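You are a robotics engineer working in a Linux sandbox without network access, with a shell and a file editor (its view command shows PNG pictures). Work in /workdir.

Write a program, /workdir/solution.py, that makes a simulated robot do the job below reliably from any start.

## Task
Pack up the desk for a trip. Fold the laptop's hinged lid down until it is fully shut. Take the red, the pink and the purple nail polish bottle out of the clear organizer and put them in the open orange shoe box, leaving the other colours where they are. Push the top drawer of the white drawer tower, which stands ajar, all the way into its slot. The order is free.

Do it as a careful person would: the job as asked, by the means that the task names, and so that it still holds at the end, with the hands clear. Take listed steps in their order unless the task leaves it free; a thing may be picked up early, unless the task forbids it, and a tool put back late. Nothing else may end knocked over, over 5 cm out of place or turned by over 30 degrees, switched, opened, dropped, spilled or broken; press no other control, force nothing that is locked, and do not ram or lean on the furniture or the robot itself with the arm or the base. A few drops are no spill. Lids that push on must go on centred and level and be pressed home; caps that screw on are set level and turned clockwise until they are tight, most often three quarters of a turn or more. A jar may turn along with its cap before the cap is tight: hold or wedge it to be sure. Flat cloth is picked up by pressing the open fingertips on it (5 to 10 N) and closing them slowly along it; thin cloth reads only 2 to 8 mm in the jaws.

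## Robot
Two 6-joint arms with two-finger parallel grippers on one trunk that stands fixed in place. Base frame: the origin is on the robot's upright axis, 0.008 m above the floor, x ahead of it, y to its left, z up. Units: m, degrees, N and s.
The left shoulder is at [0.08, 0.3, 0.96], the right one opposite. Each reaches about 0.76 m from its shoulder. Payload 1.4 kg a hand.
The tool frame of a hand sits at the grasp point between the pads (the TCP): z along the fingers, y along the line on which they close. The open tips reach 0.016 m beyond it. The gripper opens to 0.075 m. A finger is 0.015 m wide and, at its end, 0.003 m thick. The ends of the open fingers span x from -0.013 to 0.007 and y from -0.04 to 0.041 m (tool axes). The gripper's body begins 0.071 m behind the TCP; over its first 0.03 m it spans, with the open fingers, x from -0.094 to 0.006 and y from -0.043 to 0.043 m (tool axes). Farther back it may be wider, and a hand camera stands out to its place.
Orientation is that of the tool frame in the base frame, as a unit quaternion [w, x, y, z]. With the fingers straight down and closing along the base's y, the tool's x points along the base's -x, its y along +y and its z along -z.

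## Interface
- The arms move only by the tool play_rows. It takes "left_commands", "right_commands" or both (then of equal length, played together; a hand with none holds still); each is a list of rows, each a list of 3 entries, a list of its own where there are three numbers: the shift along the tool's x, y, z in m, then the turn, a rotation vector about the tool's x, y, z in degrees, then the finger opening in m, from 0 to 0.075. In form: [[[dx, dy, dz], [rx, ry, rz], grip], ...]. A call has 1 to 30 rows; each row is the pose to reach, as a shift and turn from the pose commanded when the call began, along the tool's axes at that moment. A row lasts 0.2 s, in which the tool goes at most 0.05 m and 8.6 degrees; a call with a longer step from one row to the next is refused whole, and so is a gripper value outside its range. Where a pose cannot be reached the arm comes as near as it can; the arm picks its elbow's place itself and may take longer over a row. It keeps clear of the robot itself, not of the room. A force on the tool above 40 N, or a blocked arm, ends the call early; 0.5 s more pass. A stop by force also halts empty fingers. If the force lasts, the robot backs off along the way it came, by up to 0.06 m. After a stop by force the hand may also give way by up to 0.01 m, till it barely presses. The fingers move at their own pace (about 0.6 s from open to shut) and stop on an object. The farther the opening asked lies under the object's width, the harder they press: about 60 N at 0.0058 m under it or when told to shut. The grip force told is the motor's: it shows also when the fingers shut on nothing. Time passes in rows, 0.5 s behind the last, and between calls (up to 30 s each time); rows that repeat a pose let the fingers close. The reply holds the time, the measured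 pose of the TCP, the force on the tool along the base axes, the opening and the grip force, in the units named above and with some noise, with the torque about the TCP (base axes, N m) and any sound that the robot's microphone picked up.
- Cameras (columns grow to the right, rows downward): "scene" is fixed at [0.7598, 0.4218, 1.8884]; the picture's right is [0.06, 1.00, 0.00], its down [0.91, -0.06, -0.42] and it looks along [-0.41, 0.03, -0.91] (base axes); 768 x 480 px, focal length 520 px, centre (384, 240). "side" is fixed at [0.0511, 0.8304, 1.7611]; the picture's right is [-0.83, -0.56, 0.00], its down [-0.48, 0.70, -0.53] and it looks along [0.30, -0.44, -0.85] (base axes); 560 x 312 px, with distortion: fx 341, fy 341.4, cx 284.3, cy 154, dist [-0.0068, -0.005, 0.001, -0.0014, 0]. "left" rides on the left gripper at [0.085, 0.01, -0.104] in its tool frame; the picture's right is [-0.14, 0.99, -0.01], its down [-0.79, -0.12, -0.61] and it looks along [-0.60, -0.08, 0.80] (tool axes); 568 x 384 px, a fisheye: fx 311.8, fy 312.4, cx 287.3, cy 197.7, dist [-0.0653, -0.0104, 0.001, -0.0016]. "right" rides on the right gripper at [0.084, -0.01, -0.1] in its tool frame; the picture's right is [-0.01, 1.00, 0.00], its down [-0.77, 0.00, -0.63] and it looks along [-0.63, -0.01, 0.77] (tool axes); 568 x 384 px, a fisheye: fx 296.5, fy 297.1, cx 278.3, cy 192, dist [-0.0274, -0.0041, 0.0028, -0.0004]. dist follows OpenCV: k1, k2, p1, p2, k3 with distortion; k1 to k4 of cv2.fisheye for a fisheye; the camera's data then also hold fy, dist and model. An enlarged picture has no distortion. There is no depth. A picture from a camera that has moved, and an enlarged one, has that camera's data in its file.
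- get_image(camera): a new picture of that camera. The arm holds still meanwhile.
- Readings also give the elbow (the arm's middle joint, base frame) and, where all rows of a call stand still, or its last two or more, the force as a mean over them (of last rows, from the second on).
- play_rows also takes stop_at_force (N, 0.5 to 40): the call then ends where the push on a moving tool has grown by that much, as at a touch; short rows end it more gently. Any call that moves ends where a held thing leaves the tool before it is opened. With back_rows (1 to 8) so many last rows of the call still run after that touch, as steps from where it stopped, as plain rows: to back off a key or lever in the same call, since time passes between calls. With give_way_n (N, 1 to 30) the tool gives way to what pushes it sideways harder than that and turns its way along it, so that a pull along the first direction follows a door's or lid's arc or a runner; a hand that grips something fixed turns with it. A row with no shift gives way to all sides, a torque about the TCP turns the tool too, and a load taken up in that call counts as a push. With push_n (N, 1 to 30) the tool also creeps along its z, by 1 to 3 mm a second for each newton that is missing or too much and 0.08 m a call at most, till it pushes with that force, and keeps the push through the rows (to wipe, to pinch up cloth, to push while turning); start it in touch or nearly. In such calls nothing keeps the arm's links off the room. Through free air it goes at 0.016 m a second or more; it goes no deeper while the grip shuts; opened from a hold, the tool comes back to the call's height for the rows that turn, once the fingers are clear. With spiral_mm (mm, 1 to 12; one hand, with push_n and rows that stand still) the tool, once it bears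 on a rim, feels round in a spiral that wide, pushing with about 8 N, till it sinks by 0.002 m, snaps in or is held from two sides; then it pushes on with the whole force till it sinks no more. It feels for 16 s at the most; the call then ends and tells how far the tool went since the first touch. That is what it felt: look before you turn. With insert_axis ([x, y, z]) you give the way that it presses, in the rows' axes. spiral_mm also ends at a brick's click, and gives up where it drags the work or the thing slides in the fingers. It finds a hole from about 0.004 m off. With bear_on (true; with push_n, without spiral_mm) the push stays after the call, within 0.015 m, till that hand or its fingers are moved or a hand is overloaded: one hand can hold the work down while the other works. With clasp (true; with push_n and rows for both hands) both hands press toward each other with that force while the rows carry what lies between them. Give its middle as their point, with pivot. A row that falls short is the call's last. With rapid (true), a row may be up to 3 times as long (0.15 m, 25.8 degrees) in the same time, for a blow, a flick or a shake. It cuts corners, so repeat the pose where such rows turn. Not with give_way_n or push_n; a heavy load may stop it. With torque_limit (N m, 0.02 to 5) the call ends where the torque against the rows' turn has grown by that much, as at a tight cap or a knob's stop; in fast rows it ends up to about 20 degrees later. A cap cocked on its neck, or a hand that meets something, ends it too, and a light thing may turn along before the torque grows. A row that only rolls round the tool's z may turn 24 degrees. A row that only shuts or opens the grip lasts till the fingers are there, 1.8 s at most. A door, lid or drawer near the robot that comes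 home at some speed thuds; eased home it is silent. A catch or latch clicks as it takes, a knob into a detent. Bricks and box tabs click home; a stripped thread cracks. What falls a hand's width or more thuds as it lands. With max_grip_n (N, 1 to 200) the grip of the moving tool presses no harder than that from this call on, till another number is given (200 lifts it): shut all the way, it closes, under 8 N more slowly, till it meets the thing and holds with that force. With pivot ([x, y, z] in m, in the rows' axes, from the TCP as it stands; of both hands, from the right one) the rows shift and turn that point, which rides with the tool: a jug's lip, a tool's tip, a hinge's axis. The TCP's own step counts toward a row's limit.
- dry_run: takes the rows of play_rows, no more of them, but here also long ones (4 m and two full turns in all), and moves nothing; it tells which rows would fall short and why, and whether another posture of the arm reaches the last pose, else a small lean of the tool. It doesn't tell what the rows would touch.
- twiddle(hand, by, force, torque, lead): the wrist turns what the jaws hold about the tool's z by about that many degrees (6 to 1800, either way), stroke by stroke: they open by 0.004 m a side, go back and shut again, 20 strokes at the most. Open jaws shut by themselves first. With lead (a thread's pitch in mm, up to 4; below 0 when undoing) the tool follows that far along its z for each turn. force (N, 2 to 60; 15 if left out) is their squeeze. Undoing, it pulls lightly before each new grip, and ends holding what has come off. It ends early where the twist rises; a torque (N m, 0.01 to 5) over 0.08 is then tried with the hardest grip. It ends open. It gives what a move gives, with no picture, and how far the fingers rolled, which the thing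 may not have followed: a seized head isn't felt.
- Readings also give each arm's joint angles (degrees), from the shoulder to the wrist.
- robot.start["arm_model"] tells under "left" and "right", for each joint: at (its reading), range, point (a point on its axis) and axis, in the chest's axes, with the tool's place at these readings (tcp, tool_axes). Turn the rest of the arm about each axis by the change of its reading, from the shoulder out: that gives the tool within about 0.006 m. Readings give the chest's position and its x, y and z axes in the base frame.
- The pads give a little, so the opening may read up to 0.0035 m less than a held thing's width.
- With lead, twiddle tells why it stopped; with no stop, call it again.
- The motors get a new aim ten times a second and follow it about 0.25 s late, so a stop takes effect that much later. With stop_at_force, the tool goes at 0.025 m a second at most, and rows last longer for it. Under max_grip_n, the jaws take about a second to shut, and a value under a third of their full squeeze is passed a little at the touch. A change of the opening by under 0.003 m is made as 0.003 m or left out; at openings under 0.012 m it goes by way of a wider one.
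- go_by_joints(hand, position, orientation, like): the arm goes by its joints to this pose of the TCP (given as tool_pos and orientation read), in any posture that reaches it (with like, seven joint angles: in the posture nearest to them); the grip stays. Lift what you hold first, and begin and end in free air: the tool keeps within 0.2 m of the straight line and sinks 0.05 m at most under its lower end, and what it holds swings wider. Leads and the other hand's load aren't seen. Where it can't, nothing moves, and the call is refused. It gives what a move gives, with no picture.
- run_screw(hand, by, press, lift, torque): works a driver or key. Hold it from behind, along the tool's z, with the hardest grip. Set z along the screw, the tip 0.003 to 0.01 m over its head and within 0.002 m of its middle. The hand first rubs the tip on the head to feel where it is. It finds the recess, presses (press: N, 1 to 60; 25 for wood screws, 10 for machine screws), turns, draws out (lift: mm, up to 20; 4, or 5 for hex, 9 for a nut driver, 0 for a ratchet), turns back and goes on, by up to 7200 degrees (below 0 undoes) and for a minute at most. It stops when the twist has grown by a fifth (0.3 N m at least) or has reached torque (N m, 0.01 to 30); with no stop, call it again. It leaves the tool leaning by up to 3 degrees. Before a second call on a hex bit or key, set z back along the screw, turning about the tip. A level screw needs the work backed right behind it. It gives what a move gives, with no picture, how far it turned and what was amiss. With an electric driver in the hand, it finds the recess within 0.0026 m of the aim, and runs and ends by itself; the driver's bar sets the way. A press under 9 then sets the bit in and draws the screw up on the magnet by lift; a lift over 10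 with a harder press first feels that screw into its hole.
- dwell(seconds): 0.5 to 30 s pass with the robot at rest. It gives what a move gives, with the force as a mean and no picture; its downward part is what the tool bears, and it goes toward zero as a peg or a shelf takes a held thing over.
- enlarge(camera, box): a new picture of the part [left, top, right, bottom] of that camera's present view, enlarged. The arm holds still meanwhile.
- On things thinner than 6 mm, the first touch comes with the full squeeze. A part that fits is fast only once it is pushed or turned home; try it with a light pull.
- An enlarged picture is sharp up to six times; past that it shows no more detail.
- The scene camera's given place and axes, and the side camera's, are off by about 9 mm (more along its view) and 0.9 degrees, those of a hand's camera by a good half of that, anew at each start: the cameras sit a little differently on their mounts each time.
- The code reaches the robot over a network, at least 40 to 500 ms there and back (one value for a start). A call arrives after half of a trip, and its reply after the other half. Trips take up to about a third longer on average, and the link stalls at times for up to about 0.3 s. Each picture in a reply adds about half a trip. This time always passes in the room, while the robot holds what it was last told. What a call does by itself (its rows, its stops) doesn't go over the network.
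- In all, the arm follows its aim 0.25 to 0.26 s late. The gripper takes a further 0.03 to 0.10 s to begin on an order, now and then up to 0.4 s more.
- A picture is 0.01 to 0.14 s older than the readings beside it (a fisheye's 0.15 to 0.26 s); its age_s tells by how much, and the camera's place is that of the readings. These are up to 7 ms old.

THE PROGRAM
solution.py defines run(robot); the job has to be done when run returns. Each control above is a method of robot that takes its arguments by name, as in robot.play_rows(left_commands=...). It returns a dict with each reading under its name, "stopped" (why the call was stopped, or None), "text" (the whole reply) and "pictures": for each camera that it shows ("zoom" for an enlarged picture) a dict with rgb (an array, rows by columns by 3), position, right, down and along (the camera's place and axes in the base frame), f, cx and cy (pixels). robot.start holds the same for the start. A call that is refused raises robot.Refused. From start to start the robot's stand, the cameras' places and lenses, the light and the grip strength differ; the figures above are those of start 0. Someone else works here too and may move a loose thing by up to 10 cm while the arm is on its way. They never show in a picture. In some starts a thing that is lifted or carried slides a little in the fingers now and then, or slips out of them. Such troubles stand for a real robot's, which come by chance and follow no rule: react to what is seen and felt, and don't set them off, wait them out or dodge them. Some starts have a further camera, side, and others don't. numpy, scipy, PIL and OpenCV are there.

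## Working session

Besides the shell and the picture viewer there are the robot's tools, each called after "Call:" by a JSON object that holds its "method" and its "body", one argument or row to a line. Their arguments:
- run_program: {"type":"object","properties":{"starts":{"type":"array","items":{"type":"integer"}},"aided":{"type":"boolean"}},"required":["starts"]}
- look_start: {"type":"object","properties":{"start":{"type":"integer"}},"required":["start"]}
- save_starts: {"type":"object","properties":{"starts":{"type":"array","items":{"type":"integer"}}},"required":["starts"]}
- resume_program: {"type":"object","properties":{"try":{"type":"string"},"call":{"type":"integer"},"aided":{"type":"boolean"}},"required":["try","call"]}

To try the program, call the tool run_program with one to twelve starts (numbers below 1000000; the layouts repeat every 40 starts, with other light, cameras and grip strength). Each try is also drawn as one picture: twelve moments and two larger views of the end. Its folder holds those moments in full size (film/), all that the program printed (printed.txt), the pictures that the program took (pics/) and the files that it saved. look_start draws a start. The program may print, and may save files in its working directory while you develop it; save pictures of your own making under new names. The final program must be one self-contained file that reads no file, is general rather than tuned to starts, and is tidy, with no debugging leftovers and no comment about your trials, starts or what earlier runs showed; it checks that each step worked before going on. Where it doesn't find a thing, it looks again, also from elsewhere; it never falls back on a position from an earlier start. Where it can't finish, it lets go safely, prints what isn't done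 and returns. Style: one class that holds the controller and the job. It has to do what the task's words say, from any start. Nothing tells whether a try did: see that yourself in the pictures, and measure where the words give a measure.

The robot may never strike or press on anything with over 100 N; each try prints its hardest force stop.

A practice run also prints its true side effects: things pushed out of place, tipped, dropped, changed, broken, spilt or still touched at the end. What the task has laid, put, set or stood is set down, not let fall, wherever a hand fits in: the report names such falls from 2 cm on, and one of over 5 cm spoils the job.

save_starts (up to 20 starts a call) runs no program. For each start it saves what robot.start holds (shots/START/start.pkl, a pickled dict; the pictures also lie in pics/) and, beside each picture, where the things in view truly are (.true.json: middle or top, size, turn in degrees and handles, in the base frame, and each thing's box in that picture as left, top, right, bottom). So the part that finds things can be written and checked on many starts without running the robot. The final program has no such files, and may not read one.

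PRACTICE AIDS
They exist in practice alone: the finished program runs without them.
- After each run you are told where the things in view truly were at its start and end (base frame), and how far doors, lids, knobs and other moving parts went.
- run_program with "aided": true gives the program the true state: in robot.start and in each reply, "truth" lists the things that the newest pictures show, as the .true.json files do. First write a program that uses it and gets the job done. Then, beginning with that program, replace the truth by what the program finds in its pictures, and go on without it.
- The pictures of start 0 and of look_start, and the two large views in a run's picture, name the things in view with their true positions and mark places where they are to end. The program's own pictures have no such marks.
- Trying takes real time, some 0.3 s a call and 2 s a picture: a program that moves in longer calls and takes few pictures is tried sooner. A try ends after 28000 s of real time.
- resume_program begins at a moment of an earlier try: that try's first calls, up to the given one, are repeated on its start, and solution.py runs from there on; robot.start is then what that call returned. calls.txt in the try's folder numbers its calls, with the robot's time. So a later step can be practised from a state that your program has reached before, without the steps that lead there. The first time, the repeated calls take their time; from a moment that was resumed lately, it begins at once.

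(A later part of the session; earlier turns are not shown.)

View /workdir/dev/m.png

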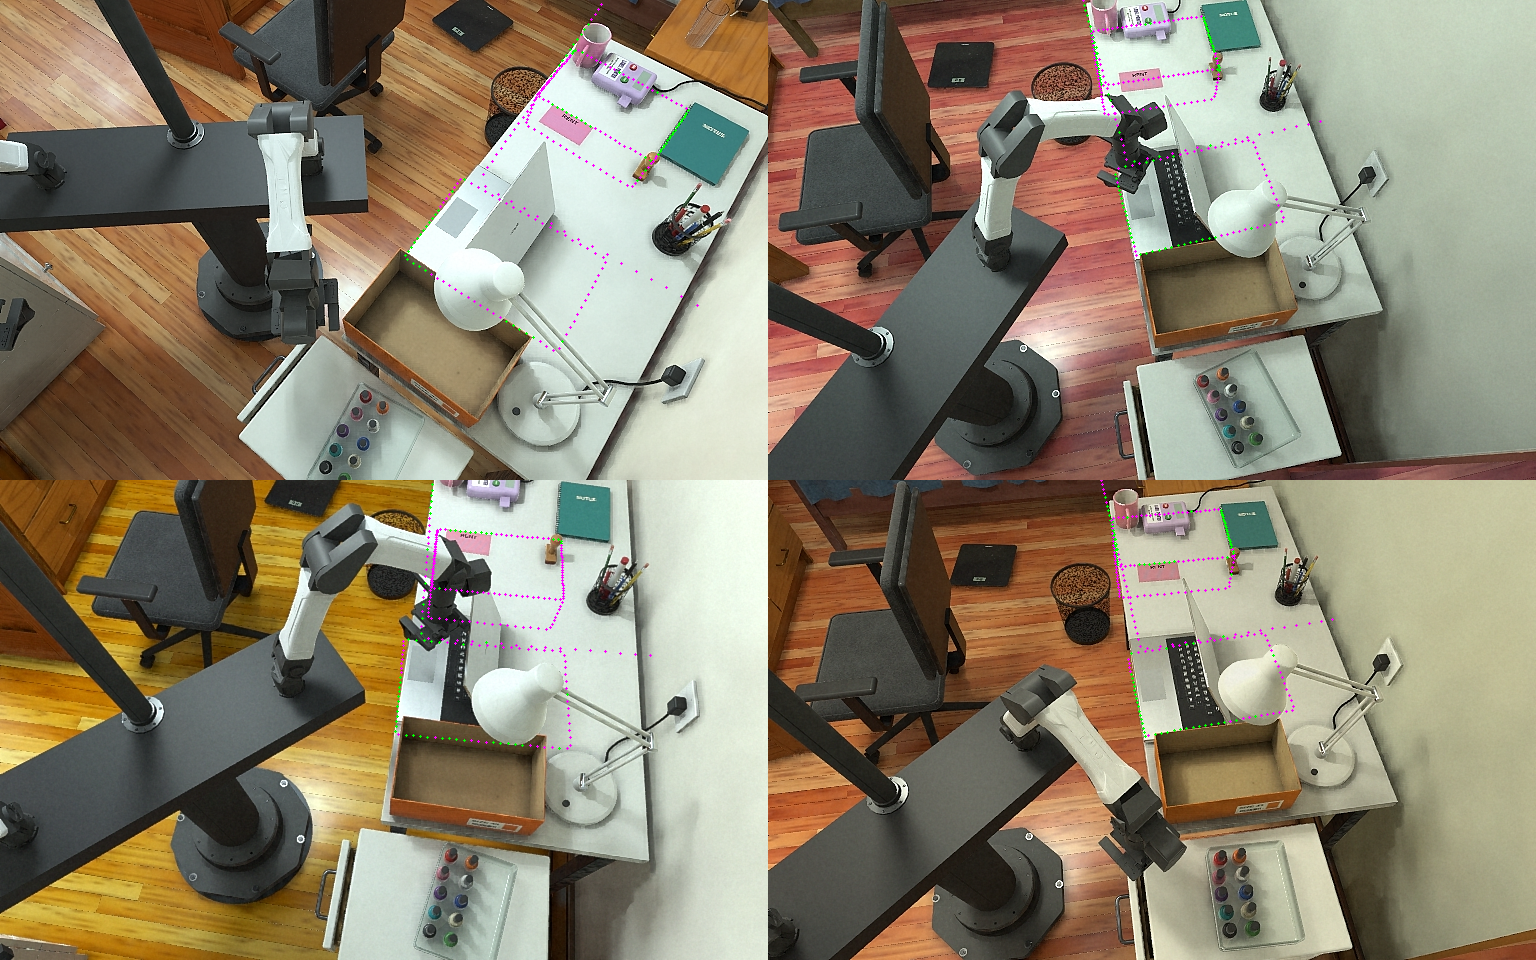

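```bash
cd /workdir; ls; ls dev dev/parts runs
```

```text
dev
pics
runs
shots
solution.py
start0
dev:
base.py
build.sh
collect1.py
common.py
dims.py
eng.py
err.pkl
err.py
kin.py
lamp.py
layout.py
m.png
m2.png
mont.py
mount.py
o1.png
o1.py
off.py
parts
shape.py
sheet.py
sheet0.png
sheet12.png
sheet18.png
sheet24.png
sheet30.png
sheet36.png
sheet6.png
sizes.py
t_scene.py
z1.py

dev/parts:
a_head.py
b_geom.py
c_ctl.py
d_see.py

runs:
003_start7
004_start3
004_start9
005_start11
005_start20
005_start21
```

```bash
cd /workdir; cat dev/parts/a_head.py dev/parts/b_geom.py
```

```text
"""Pack up the desk: shut the laptop, push the drawer home, box three nail polishes.

The program keeps a small geometric model of the desk and fits its edges to the
pictures. The scene camera places the furniture and the things on it; a hand's own
camera then tells where that hand really is among them before it touches anything.

Unless said otherwise, places are in the desk frame: the origin is the middle of the
front edge of the drawer tower's top, x runs to the wall, y to the left and z up.
"""
import itertools

import cv2
import numpy as np
from scipy.spatial.transform import Rotation

# Shapes of the furniture and the things (m).
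TOWER_HEIGHT = 0.75
TOWER_TOP = (0.0, 0.401, -0.133, 0.133)
TOWER_SLAB = 0.018
DESK_TOP = (0.042, 0.642, 0.155, 1.355)
DESK_LEVEL, DESK_SLAB = 0.010, 0.028
DRAWER_FRONT = (0.015, 0.030, 0.112, -0.035)    # when shut: face, back, half width, top
DRAWER_HANDLE = (-0.026, -0.095)                # when shut: front of the bar, height
LAMP_SHADE = ((0.245, 0.287, 0.39), (0.075, 0.075, 0.06))
BOX_SIZE = np.array([0.31, 0.1905, 0.1155])
BOX_WALL = 0.004
HINGE_LEVEL, LID_LENGTH, LID_BACK = DESK_LEVEL + 0.018, 0.222, 0.004
SCREEN = (0.022, 0.212, 0.155)                  # from the hinge: near, far, half width
KEYBOARD = (0.018, 0.125, 0.145)
BOTTLE_HEIGHT = 0.07
BOTTLE_BODY = (0.0132, 0.0, 0.038, 0.003, 0.006)   # radius, foot, top, their roundings
BOTTLE_CAP = (0.0076, 0.038, 0.07, 0.0, 0.001)
ORGANIZER_FLOOR = 0.004
FINGER_INNER = ((0.007, 0.0, 0.016), (-0.008, 0.0, 0.016), (-0.04, 0.001, -0.012))
FINGER_OUTER = ((0.007, 0.003, 0.016), (0.007, 0.006, -0.002), (0.007, 0.015, -0.03))

# How log(RGB) steps across an edge from outside to inside; 1 is a clear step.
PALE = np.array([0.0, 0.0, 3.0])
DARK = np.array([-1.0, -1.0, -1.0])
ORANGE = np.array([4.0, -2.0, -2.0])
TEAL = np.array([-3.0, 1.5, 1.5])

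X, Y, Z = np.eye(3)


def frame(position=(0, 0, 0), turn=(0, 0, 0)):
    """A 4 x 4 pose from a position and a rotation vector in degrees."""
    pose = np.eye(4)
    pose[:3, :3] = cv2.Rodrigues(np.radians(np.asarray(turn, float)))[0]
    pose[:3, 3] = position
    return pose


def turn_of(pose):
    return Rotation.from_matrix(pose[:3, :3]).as_rotvec(degrees=True)


def apply(pose, points):
    return np.asarray(points, float) @ pose[:3, :3].T + pose[:3, 3]


def within(pose, points):
    """The points in the axes of a pose."""
    return (np.asarray(points, float) - pose[:3, 3]) @ pose[:3, :3]


def unit(vectors):
    return vectors / (np.linalg.norm(vectors, axis=-1, keepdims=True) + 1e-12)


def project(view, points):
    """Pixels of points that are given in the camera's axes."""
    radius = np.hypot(points[..., 0], points[..., 1]) + 1e-12
    angle = np.minimum(np.arctan2(radius, points[..., 2]), 1.3)
    bend = view.get("dist")
    if view.get("model") == "fisheye":
        spread = angle * np.polyval([*bend[::-1], 1], angle ** 2)
    else:
        spread = np.tan(angle)
        if bend is not None:
            spread = spread * np.polyval([bend[1], bend[0], 1], np.minimum(spread, 1.5) ** 2)
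    focal = np.array([view["f"], view.get("fy", view["f"])])
    return points[..., :2] * (spread / radius)[..., None] * focal + (view["cx"], view["cy"])


def sample(image, pixels):
    """Values of an image at a 2-D array of pixels; NaN beyond its border."""
    at = (pixels - 0.5).astype(np.float32)
    return cv2.remap(image, at[..., 0], at[..., 1], cv2.INTER_LINEAR, borderValue=(np.nan,) * 4)


# An outline is an array of edge points, each with four rows: its place, the direction
# along the edge, the direction to the inside and the colour step (zero where hidden).

def outline(places, along, inward, step):
    return np.stack(np.broadcast_arrays(places, along, inward, step), axis=1)


def straight(start, end, inward, step, count=12):
    span = np.subtract(end, start)
    shares = (np.arange(count)[:, None] + 0.5) / count
    return outline(start + shares * span, unit(span), inward, step)


def placed(pose, edges):
    edges = edges.copy()
    edges[:, :3] = edges[:, :3] @ pose[:3, :3].T
    edges[:, 0] += pose[:3, 3]
    return edges


def sides(x0, x1, y0, y1, z):
    """Front, back, right and left side of a level rectangle as (start, end, inward)."""
    a, b, c, d = np.array([[x0, y0, z], [x0, y1, z], [x1, y0, z], [x1, y1, z]])
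    return (a, b, X), (d, c, -X), (c, a, Y), (b, d, -Y)


def slab_side(side, thickness, eye, count):
    """A side of a pale board: its lower edge where the eye sees its face."""
    start, end, inward = side
    if (eye - start) @ inward < 0:
        return straight(start - thickness * Z, end - thickness * Z, inward + Z, PALE, count)
    return straight(start, end, inward, PALE, count)


def furniture_outline(world, eye):
    front, back, right, left = sides(*TOWER_TOP, 0.0)
    desk_front, _, desk_right, _ = sides(*DESK_TOP, DESK_LEVEL)
    return np.concatenate([
        slab_side(front, TOWER_SLAB, eye, 20), slab_side(back, 0.0, eye, 14),
        slab_side(right, 0.0, eye, 24), slab_side(left, 0.0, eye, 20),
        slab_side(desk_front, DESK_SLAB, eye, 50), slab_side(desk_right, DESK_SLAB, eye, 16)])


def drawer_outline(world, eye):
    face, back, half, top = DRAWER_FRONT
    out = world["drawer"][0]
    return straight(*sides(face - out, back - out, -0.9 * half, 0.9 * half, top)[1], PALE, 24)


def box_pose(world):
    x, y, yaw, _ = world["box"]
    return frame((x, y, DESK_LEVEL), yaw * Z)


def box_outline(world, eye):
    pose = box_pose(world)
    eye = within(pose, eye)
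    length, width, height = BOX_SIZE * world["box"][3]
    front, back, right, left = sides(-length / 2, length / 2, -width / 2, width / 2, height)
    walls = front, left, back, right
    facing = [(eye - start) @ inward < 0 for start, _, inward in walls]
    edges = []
    for i, (start, end, inward) in enumerate(walls):
        foot = start - height * Z
        edges += [straight(start, end, -Z, ORANGE, 24),
                  straight(foot, end - height * Z, Z, ORANGE * facing[i], 16),
                  straight(start, foot, -unit(foot), ORANGE * (facing[i] != facing[i - 1]), 8)]
    return placed(pose, np.concatenate(edges))


def lid_pose(world, angle):
    """Axes of the lid at this opening: -x runs from the hinge to its free edge."""
    x, y, yaw, _ = world["laptop"]
    return frame((x, y, HINGE_LEVEL), yaw * Z) @ frame(turn=angle * Y)


def laptop_outline(world, eye):
    edges = []
    for (near, far, half), angle, step in ((SCREEN, world["laptop"][3], TEAL), (KEYBOARD, 0, DARK)):
        panel = [straight(*side, step, 18) for side in sides(-far, -near, -half, half, -0.002)]
        edges.append(placed(lid_pose(world, angle), np.concatenate(panel)))
    return np.concatenate(edges)


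def drum_outline(shape, eye, step):
    """Silhouette of an upright cylinder with rounded ends."""
    radius, foot, top, foot_round, top_round = shape
    bearing = np.arctan2(eye[1], eye[0])
    angles = bearing + (np.arange(20) + 0.5) * np.pi / 10
    radial = np.stack([np.cos(angles), np.sin(angles), 0 * angles], axis=1)
    along = radial[:, [1, 0, 2]] * (-1, 1, 0)
    edges = []
    for level, rounding, end in ((foot, foot_round, -1), (top, top_round, 1)):
        ring = (radius - rounding) * radial + (level - end * rounding) * Z
        sight = eye - ring
        outward = unit(radial * sight[:, 2:] - Z * (sight * radial).sum(1, keepdims=True))
        outward *= np.sign(sight[:, 2:])
        edges.append(outline(ring + rounding * outward, along, -outward,
                             step * (end * outward[:, 2:] > 0)))
    distance = np.hypot(eye[0], eye[1])
    for side in (-1, 1):
        angle = bearing + side * np.arccos(radius / max(distance, radius))
        out = np.array([np.cos(angle), np.sin(angle), 0])
        edges.append(straight(radius * out + (foot + foot_round) * Z,
                              radius * out + (top - top_round) * Z,
                              -out, step * (distance > 0.2 * abs(eye[2])), 8))
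    return np.concatenate(edges)


def bottle_outline(pose, size, step, eye):
    eye = within(pose, eye)
    return placed(pose, np.concatenate([drum_outline(np.multiply(BOTTLE_BODY, size), eye, step),
                                        drum_outline(np.multiply(BOTTLE_CAP, size), eye, DARK)]))


def fingers_outline(opening):
    """The fingertips as the hand's camera sees them, in the tool frame."""
    edges = [straight(FINGER_INNER[0], FINGER_OUTER[0], -Z, DARK, 4)]
    for corners, inward in ((FINGER_INNER, Y), (FINGER_OUTER, -Y)):
        edges += [straight(a, b, inward, DARK, 10) for a, b in itertools.pairwise(corners)]
    finger = placed(frame(opening / 2 * Y), np.concatenate(edges))
    mirrored = finger.copy()
    mirrored[:, :3, 1] *= -1
    return np.concatenate([finger, mirrored])


def trace(view, camera, edges):
    """Pixels, inward normals and colour steps of an outline seen from a camera's pose."""
    places = edges[:, 0]
    points = np.stack([places, places + 1e-4 * edges[:, 1], places + 1e-4 * edges[:, 2]])
    pixels, along, inward = project(view, within(camera, points))
    normals = unit(along - pixels)[:, ::-1] * (1, -1)
    normals *= np.sign((normals * (inward - pixels)).sum(1, keepdims=True))
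    return pixels, normals, edges[:, 3]


def nearest_edges(view, pixels, normals, steps, reach):
    """Offset (px) to the fitting edge along each normal; whether there is one; visibility."""
    offsets = np.arange(-reach - 1.5, reach + 1.6, 0.5)
    strips = sample(view["log"], pixels[:, None] + normals[:, None] * offsets[:, None])
    level = (strips * steps[:, None]).sum(2)
    slope = level[:, 4:] - level[:, :-4]
    before, at, after = slope[:, :-2], slope[:, 1:-1], slope[:, 2:]
    offsets = offsets[3:-3]
    peak = (at > before) & (at >= after) & (at > 0.15)
    merit = np.where(peak, np.minimum(at, 1.0), 0) * np.exp(-0.7 * (offsets / reach) ** 2)
    best = np.arange(len(pixels)), merit.argmax(1)
    found = peak[best]
    bend = np.minimum(before[best] - 2 * at[best] + after[best], -1e-6)
    offset = offsets[best[1]] + 0.25 * (before[best] - after[best]) / bend
    visible = np.isfinite(at[:, len(offsets) // 2]) & steps.any(1)
    return np.where(found, offset, 0), found, visible


def likely_shifts(view, pixels, normals, steps, motion, count):
    """Search for the parameter shifts (in sigmas) that lay an outline on the picture."""
    random = np.random.default_rng(0)
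    used = steps.any(1)
    pixels, motion = pixels[used].astype(np.float32), motion[:, used].astype(np.float32)
    weights = (normals[used, :, None] * steps[used, None, :]).reshape(-1, 6).astype(np.float32)
    seen = np.isfinite(view["log"]).astype(np.float32)
    height, width = seen.shape[:2]
    shifts = random.normal(size=(6000, len(motion))) * 1.2
    for blur, scatter in ((6.0, 0.3), (4.0, 0.15), (2.5, 0.07), (2.0, None)):
        smooth = (cv2.GaussianBlur(np.nan_to_num(view["log"]), (0, 0), blur)
                  / (cv2.GaussianBlur(seen, (0, 0), blur) + 1e-6))
        slopes = np.dstack([np.gradient(smooth, axis=k) * seen for k in (1, 0)]) * 2.5 * blur
        slopes[[0, -1]] = slopes[:, [0, -1]] = 0
        at = (pixels + np.tensordot(shifts.astype(np.float32), motion, 1)).astype(np.int32)
        met = slopes[at[..., 1].clip(0, height - 1), at[..., 0].clip(0, width - 1)]
        score = np.tanh(np.einsum("hnk,nk->hn", met, weights).clip(-0.2, None) / 2).sum(1)
        shifts = shifts[np.argsort(0.2 * (shifts ** 2).sum(1) - score)[:100]]
        if scatter:
            brood = shifts.repeat(30, axis=0)
            shifts = np.vstack([shifts, brood + scatter * random.normal(size=brood.shape)])
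    chosen = []
    for shift in shifts:
        if all(np.median(np.abs(np.tensordot(shift - other, motion, 1))) > 1.5 for other in chosen):
            chosen.append(shift)
    return chosen[:count]
```

```bash
cd /workdir; cat dev/parts/c_ctl.py dev/parts/d_see.py; cat dev/off.py dev/t_scene.py dev/common.py dev/base.py
```

```text
POLISH = {"red": (190, 40, 50), "pink": (215, 115, 160), "purple": (110, 55, 150)}
def polish_step(name):
    c = np.log(np.add(POLISH[name], 20.0)); c -= c.mean()
    return 5 * unit(c)

class DeskPacker:
    def __init__(self, robot):
        self.robot, self.state = robot, robot.start
        self.opening = {"left": 0.075, "right": 0.075}
        self.world = {key: np.zeros(6) for key in ("scene", "side", "left", "right", "left mount", "right mount")}
        self.world.update({"desk": np.zeros(4), "bottle size": np.ones(1)})

    def reading(self, hand):
        turn = Rotation.from_quat(np.roll(self.state[hand + "_orientation"], -1))
        return frame(self.state[hand + "_tool_pos"], turn.as_rotvec(degrees=True))

    def desk_pose(self, world):
        return frame(world["desk"][:3], world["desk"][3] * Z)

    def corrected(self, hand, reading, world):
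        shift, turn = world[hand].reshape(2, 3)
        return frame(shift) @ np.linalg.inv(self.desk_pose(world)) @ reading @ frame(turn=turn)

    def bottle_pose(self, name, world):
        return frame(*world[name].reshape(2, 3))

    # ------------------------------------------------------------------ seeing

    def picture(self, camera, box=None):
        """A new picture, with what the hand or the lens's rim hides blanked out."""
        if box is None:
            view = dict(self.robot.get_image(camera=camera)["pictures"][camera])
        else:
            view = dict(self.robot.enlarge(camera=camera, box=box)["pictures"]["zoom"])
        axes = np.column_stack([view["right"], view["down"], view["along"]])
        view["name"], view["pose"] = camera, frame(view["position"], turn_of(axes))
        view["log"] = cv2.GaussianBlur(np.log(view["rgb"].astype(np.float32) + 20), (0, 0), 0.8)
        if camera in self.opening:
            view["reading"] = self.reading(camera)
            view["pose"] = np.linalg.inv(view["reading"]) @ view["pose"]
            view["whole"] = view["log"].copy()
            view["log"][self.blind_spots(view)] = np.nan
        return view

    def blind_spots(self, view):
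        hand = view["name"]
        rows, columns = np.indices(view["rgb"].shape[:2])
        rim = np.hypot(columns - view["cx"], rows - view["cy"]) > 0.8 * view["f"]
        mask = (rim & (cv2.blur(view["rgb"], (5, 5)).max(2) < 14)).astype(np.uint8)
        camera = view["pose"] @ frame(*self.world[hand + " mount"].reshape(2, 3))
        finger = np.array([*FINGER_INNER, *FINGER_OUTER, (0.007, 0.024, -0.055),
                           (0.007, 0.024, -0.071), (0.007, 0, -0.071), (-0.095, 0, -0.05)])
        finger[:, 1] += self.state[hand + "_grip_width"] / 2
        plate = list(itertools.product((-0.094, 0.006), (-0.045, 0, 0.045), (-0.06, -0.1)))
        for part in (finger, finger * (1, -1, 1), plate):
            hull = cv2.convexHull(project(view, within(camera, part)).astype(np.int32))
            cv2.fillConvexPoly(mask, hull, 1)
        return cv2.dilate(mask, np.ones((7, 7), np.uint8)) > 0

    def camera_pose(self, view, world):
        name = view["name"]
        if name in self.opening:
            mount = view["pose"] @ frame(*world[name + " mount"].reshape(2, 3))
            return self.corrected(name, view["reading"], world) @ mount
        error = frame(*world[name].reshape(2, 3))
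        return np.linalg.inv(self.desk_pose(world)) @ view["pose"] @ error

    def outlines(self, names, view, world, eye):
        """One outline for each of the named things."""
        fixed = {"furniture": furniture_outline, "drawer": drawer_outline,
                 "box": box_outline, "laptop": laptop_outline}
        for name in names:
            if name in fixed:
                yield fixed[name](world, eye)
            elif name == "fingers":
                hand = self.corrected(view["name"], view["reading"], world)
                yield placed(hand, fingers_outline(self.state[view["name"] + "_grip_width"]))
            else:
                yield bottle_outline(self.bottle_pose(name, world), world["bottle size"][0],
                                     polish_step(name), eye)

    def fit(self, view, names, doubts, search=True, world=None):
        """Fit the named things' outlines to a picture.

        doubts gives the standard deviations of the entries of the world that may change.
        Returns the fitted world and, for each thing, the share of its edges that matched.
        """
        start = world or self.world
        sigmas = np.concatenate(list(doubts.values()))
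        free = np.eye(len(sigmas))[sigmas > 0] * sigmas
        cuts = np.cumsum([len(doubt) for doubt in doubts.values()])

        def shifted(shift):
            parts = np.split(shift @ free, cuts[:-1])
            return {**start, **{key: start[key] + part for key, part in zip(doubts, parts)}}

        def traced(shift):
            trial = shifted(shift)
            camera = self.camera_pose(view, trial)
            edges = list(self.outlines(names, view, trial, camera[:3, 3]))
            return trace(view, camera, np.concatenate(edges)), [len(e) for e in edges]

        def motion_at(shift, pixels):
            nudged = np.array([traced(shift + 1e-5 * e)[0][0] for e in np.eye(len(shift))])
            return np.where(np.abs(nudged - pixels) < 0.05, nudged - pixels, 0) / 1e-5

        def refined(shift, reaches):
            for reach in reaches:
                (pixels, normals, steps), _ = traced(shift)
                offset, found, _ = nearest_edges(view, pixels, normals, steps, reach)
                slope = (motion_at(shift, pixels) * normals).sum(2)
                change = np.zeros(len(shift))
                for slack in np.geomspace(reach, max(reach / 3, 1.0), 5):
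                    weight = found / (1 + ((offset - change @ slope) / slack) ** 2) ** 2 / slack ** 2
                    change = np.linalg.solve((slope * weight) @ slope.T + 4 * np.eye(len(shift)),
                                             (slope * weight) @ offset - 4 * shift)
                shift = shift + change
            lines, counts = traced(shift)
            offset, found, visible = nearest_edges(view, *lines, 2)
            merit = (found * np.exp(-0.5 * offset ** 2)).sum() - 0.5 * shift @ shift
            owner = np.repeat(names, counts)
            shares = {name: found[owner == name].sum() / max(visible[owner == name].sum(), 20)
                      for name in names}
            return merit, shift, shares

        seeds = [np.zeros(len(free))]
        if search:
            lines, _ = traced(seeds[0])
            seeds += likely_shifts(view, *lines, motion_at(seeds[0], lines[0]), 5)
        _, shift, _ = max((refined(seed, (7, 4, 3)) for seed in seeds), key=lambda r: r[0])
        _, shift, shares = refined(shift, (3, 2, 2))
        return shifted(shift), shares

    def guess_desk(self, view):
        """Rough place of the furniture: pale tops with coloured floor in front of them."""
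        cell, half = 0.01, 70
        x, y = np.meshgrid(np.arange(-0.6, 1.6, cell), np.arange(-1.3, 1.5, cell))
        ground = np.dstack([x, y, np.full_like(x, TOWER_HEIGHT)])
        plan = sample(view["log"], project(view, within(view["pose"], ground)))
        pale = np.nan_to_num(np.clip((0.3 - (plan[..., 0] - plan[..., 2])) * 6, -1, 1))
        pale[(pale > 0) & (plan[..., 2] < np.log(130))] = 0
        around = np.dstack([*np.meshgrid(*[np.arange(-half, half + 1) * cell] * 2),
                            np.zeros((2 * half + 1,) * 2)])
        guesses = []
        for yaw in range(-90, 91, 3):
            u, v, _ = np.moveaxis(within(frame(turn=yaw * Z), around), 2, 0)
            tower, desk = ((u > x0) & (u < x1) & (v > y0) & (v < y1)
                           for x0, x1, y0, y1 in (TOWER_TOP, DESK_TOP))
            floor = ~tower & ~desk & (u > -0.15) & (u < 0.35) & (v > -0.25)
            pattern = 1.5 * tower + desk * (u < 0.2) * (v > 0.4) - floor
            score = cv2.filter2D(pale, -1, pattern.astype(np.float32)) * (np.hypot(x, y) < 0.9)
            best = np.unravel_index(score.argmax(), score.shape)
            guesses.append((score[best], x[best], y[best], TOWER_HEIGHT, yaw))
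        return np.array(max(guesses)[1:])

import sys,time;sys.path.insert(0,'/workdir')
import solution as S
from common import *
from mont import mont
from eng import things
OLD=S.frame((.071,0,.095))
class Fake:
    class Refused(Exception):pass
    def __init__(s,st,pic=None): s.start=st;s.pic=pic or st
    def get_image(s,camera): return s.pic
    def enlarge(s,camera,box): return s.pic
def truedesk(t):
    D=deskframe(t)@OLD;return D,np.r_[D[:3,3],np.degrees(np.arctan2(D[1,0],D[0,0]))]
def show(J,view,names,w,k=1.0):
    cam=J.camera_pose(view,w);l=S.trace(view,cam,np.concatenate(list(J.outlines(names,view,w,cam[:3,3]))))
    off,f,vis=S.nearest_edges(view,*l,2)
    im=cv2.resize(view['rgb'][:,:,::-1],None,fx=k,fy=k,interpolation=cv2.INTER_CUBIC)
    for q,g,v in zip(l[0],f,vis):
        if v: cv2.circle(im,(int(q[0]*k),int(q[1]*k)),1,(0,255,0) if g else (255,0,255),-1)
    return im[::-1,::-1].copy() if view['name'] in('left','right') else im
import os
ALL=sorted(int(x) for x in os.listdir('/workdir/shots'))
from off import *
ims=[];E=[]
for i in ALL:
    s,t=load(i);D,d=truedesk(t);J=S.DeskPacker(Fake(s));v=J.picture('scene');t0=time.time()
    g=J.guess_desk(v);J.world['desk']=g
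    w,sh=J.fit(v,['furniture'],{'desk':[.02,.02,.008,3],'scene':[0,0,0,.5,.5,.5]});J.world=w
    w['box']=np.array([.25,.3,0,1]);w,sb=J.fit(v,['box'],{'box':[.06,.06,6,.05]});J.world=w
    b=[x for x in t if 'shoe' in x['name']][0];eb=w['box']-[.2105,.2645,0,b['size'][0]/.31]
    E.append(np.r_[w['desk']-d,eb,sh['furniture'],sb['box']])
    if abs(eb[:2]).max()>.005 or abs(eb[3])>.02 or sb['box']<.55 or sh['furniture']<.55: print(i,(g-d).round(3),E[-1].round(3),round(time.time()-t0,1));ims.append(show(J,v,['furniture','box'],w))
E=np.array(E);print(np.median(E,0),E.std(0),sep='\n')
if ims: mont(ims[:4],2,'m.png')
import pickle,numpy as np,json,cv2
from scipy.spatial.transform import Rotation as Rot
np.set_printoptions(precision=4,suppress=True,linewidth=200)
def load(i):
    s=pickle.load(open(f'/workdir/shots/{i}/start.pkl','rb'))
    t=json.load(open(f'/workdir/shots/{i}/pics/000_scene.true.json'))['things']
    return s,t
def deskframe(t):
    """4x4 desk->base; origin drawer handle at 0.05 open"""
    d=[x for x in t if 'drawer' in x['name'] and 'handles' in x][0]
    lid=[x for x in t if x['name']=='laptop lid'][0]
    o=np.array(d['handles'][0])+np.array(d['axis'])*(0.05-d['now'])
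    v=np.array(lid['pivot'])-o
    a=np.arctan2(v[1],v[0])-np.arctan2(0.5545,0.3335)
    T=np.eye(4);T[:3,:3]=Rot.from_euler('z',a).as_matrix();T[:3,3]=o
    return T
def camT(p):
    T=np.eye(4);R=np.c_[p['right'],p['down'],p['along']];u,_,vt=np.linalg.svd(R);T[:3,:3]=u@vt;T[:3,3]=p['position'];return T
def ap(T,P): return np.asarray(P,float)@T[:3,:3].T+T[:3,3]
def proj_c(p,Q):
    Q=np.asarray(Q,float)
    fx=p['f'];fy=p.get('fy',fx);m=p.get('model')
    if m=='fisheye':
        r=np.hypot(Q[...,0],Q[...,1])+1e-12;th=np.arctan2(r,Q[...,2]);k=p['dist']
        d=th*(1+k[0]*th**2+k[1]*th**4+k[2]*th**6+k[3]*th**8)
        x=Q[...,0]/r*d;y=Q[...,1]/r*d
    else:
        x=Q[...,0]/Q[...,2];y=Q[...,1]/Q[...,2]
        if p.get('dist') is not None:
            k1,k2,p1,p2,k3=p['dist'];r2=x*x+y*y;s=1+k1*r2+k2*r2**2+k3*r2**3
            x,y=x*s+2*p1*x*y+p2*(r2+2*x*x),y*s+p1*(r2+2*y*y)+2*p2*x*y
    return np.stack([fx*x+p['cx'],fy*y+p['cy']],-1)
def proj(p,P,T=None):
    T=camT(p) if T is None else T
    return proj_c(p,ap(np.linalg.inv(T),P))
def ortho(p,D,z,u0,u1,v0,v1,res,T=None):
    # rows: u descending, cols: v descending
    U,V=np.meshgrid(np.arange(u1,u0,-res),np.arange(v1,v0,-res),indexing='ij')
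    q=proj(p,ap(D,np.stack([U,V,U*0+z],-1)),T).astype(np.float32)
    return cv2.remap(p['rgb'],q[...,0],q[...,1],cv2.INTER_LINEAR)
import numpy as np, pickle, time
from scipy.spatial.transform import Rotation as Rot
np.set_printoptions(precision=4,suppress=True,linewidth=200)
def pose(p,yaw,pitch,roll=0):
    T=np.eye(4);T[:3,:3]=Rot.from_euler('ZY',[yaw,-pitch],degrees=True).as_matrix()@np.diag([-1,1,-1])@Rot.from_euler('z',roll,degrees=True).as_matrix();T[:3,3]=p;return T
def ap(T,P): return np.asarray(P,float)@T[:3,:3].T+T[:3,3]
def deskframe(t):
    d=[x for x in t if 'drawer' in x['name'] and 'handles' in x][0]
    lid=[x for x in t if x['name']=='laptop lid'][0]
    o=np.array(d['handles'][0])+np.array(d['axis'])*(0.05-d['now'])
    v=np.array(lid['pivot'])-o
    a=np.arctan2(v[1],v[0])-np.arctan2(0.5545,0.3335)
    T=np.eye(4);T[:3,:3]=Rot.from_euler('z',a).as_matrix();T[:3,3]=o
    return T
V=False
class B:
    def __init__(s,robot):
        s.robot=robot;s.r=robot.start;s.log=[('start',robot.start,None)];s.g={'left':0.075,'right':0.075}
        t=robot.start['truth'];s.t=t['things'] if isinstance(t,dict) else t
        s.D=deskframe(s.t)
    def cur(s,h):
        r=s.r;T=np.eye(4);T[:3,:3]=Rot.from_quat(r[h+'_orientation'],scalar_first=True).as_matrix();T[:3,3]=r[h+'_tool_pos'];return T
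    def move(s,h,G,g=None,step=0.03,hold=1,**kw):
        if g is not None:s.g[h]=g
        d=np.linalg.inv(s.cur(h))@G;rv=Rot.from_matrix(d[:3,:3]).as_rotvec(degrees=True)
        n=min(30-hold,int(max(np.linalg.norm(d[:3,3])/step,np.linalg.norm(rv)/7))+1)
        rows=[[(d[:3,3]*k/n).tolist(),(rv*k/n).tolist(),s.g[h]] for k in list(range(1,n+1))+[n]*hold]
        s.r=s.robot.play_rows(**{h+'_commands':rows},**kw)
        e=np.linalg.inv(s.cur(h))@G
        if V: print(h,'at',ap(np.linalg.inv(s.D),s.cur(h)[:3,3]),'err',(G[:3,3]-s.cur(h)[:3,3]).round(4),Rot.from_matrix(e[:3,:3]).as_rotvec(degrees=True).round(1),'F',s.r[h+'_wrist_force'],'g',s.r[h+'_grip_width'],s.r[h+'_grasp_force'],s.r['time_s'],s.r['stopped'],[(k,v) for k,v in s.r.items() if 'sound' in k or 'heard' in k])
    def dm(s,h,p,yaw,pitch,roll=0,**kw): s.move(h,s.D@pose(p,yaw,pitch,roll),**kw)
    def zoom(s,cam,P,half,tag='zoom'):
        p=s.robot.start['pictures'][cam];d=np.array(P)-p['position'];z=d@p['along'];x=p['cx']+p['f']*(d@p['right'])/z;y=p['cy']+p['f']*(d@p['down'])/z
        w=half*p['f']/z
        s.enl(cam,[max(0,int(x-w)),max(0,int(y-w)),min(768,int(x+w)),min(480,int(y+w))],tag)
    def enl(s,cam,box,tag='zoom'):
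        try:
            r=s.robot.enlarge(camera=cam,box=box);s.log.append((tag+':'+cam,r,{k:v for k,v in s.r.items() if k!='pictures'}))
        except s.robot.Refused as e: print('refused',e)
    def img(s,c,tag='img'):
        r=s.robot.get_image(camera=c);s.log.append((tag+':'+c,r,{k:v for k,v in s.r.items() if k!='pictures'}));return r
    def park(s):
        for h,y,a in(('left',.3,-40),('right',-.3,0)):
            p=s.cur(h)[:3,3];a0=np.degrees(np.arctan2(p[1]-y,p[0]-.06))
            for k,aa in enumerate(np.linspace(a0,a,1+int(abs(a-a0)/30))):
                s.move(h,pose([.06+.24*np.cos(np.radians(aa)),y+.24*np.sin(np.radians(aa)),1.02],aa,25))
    def save(s): pickle.dump(s.log,open('log.pkl','wb'))
```

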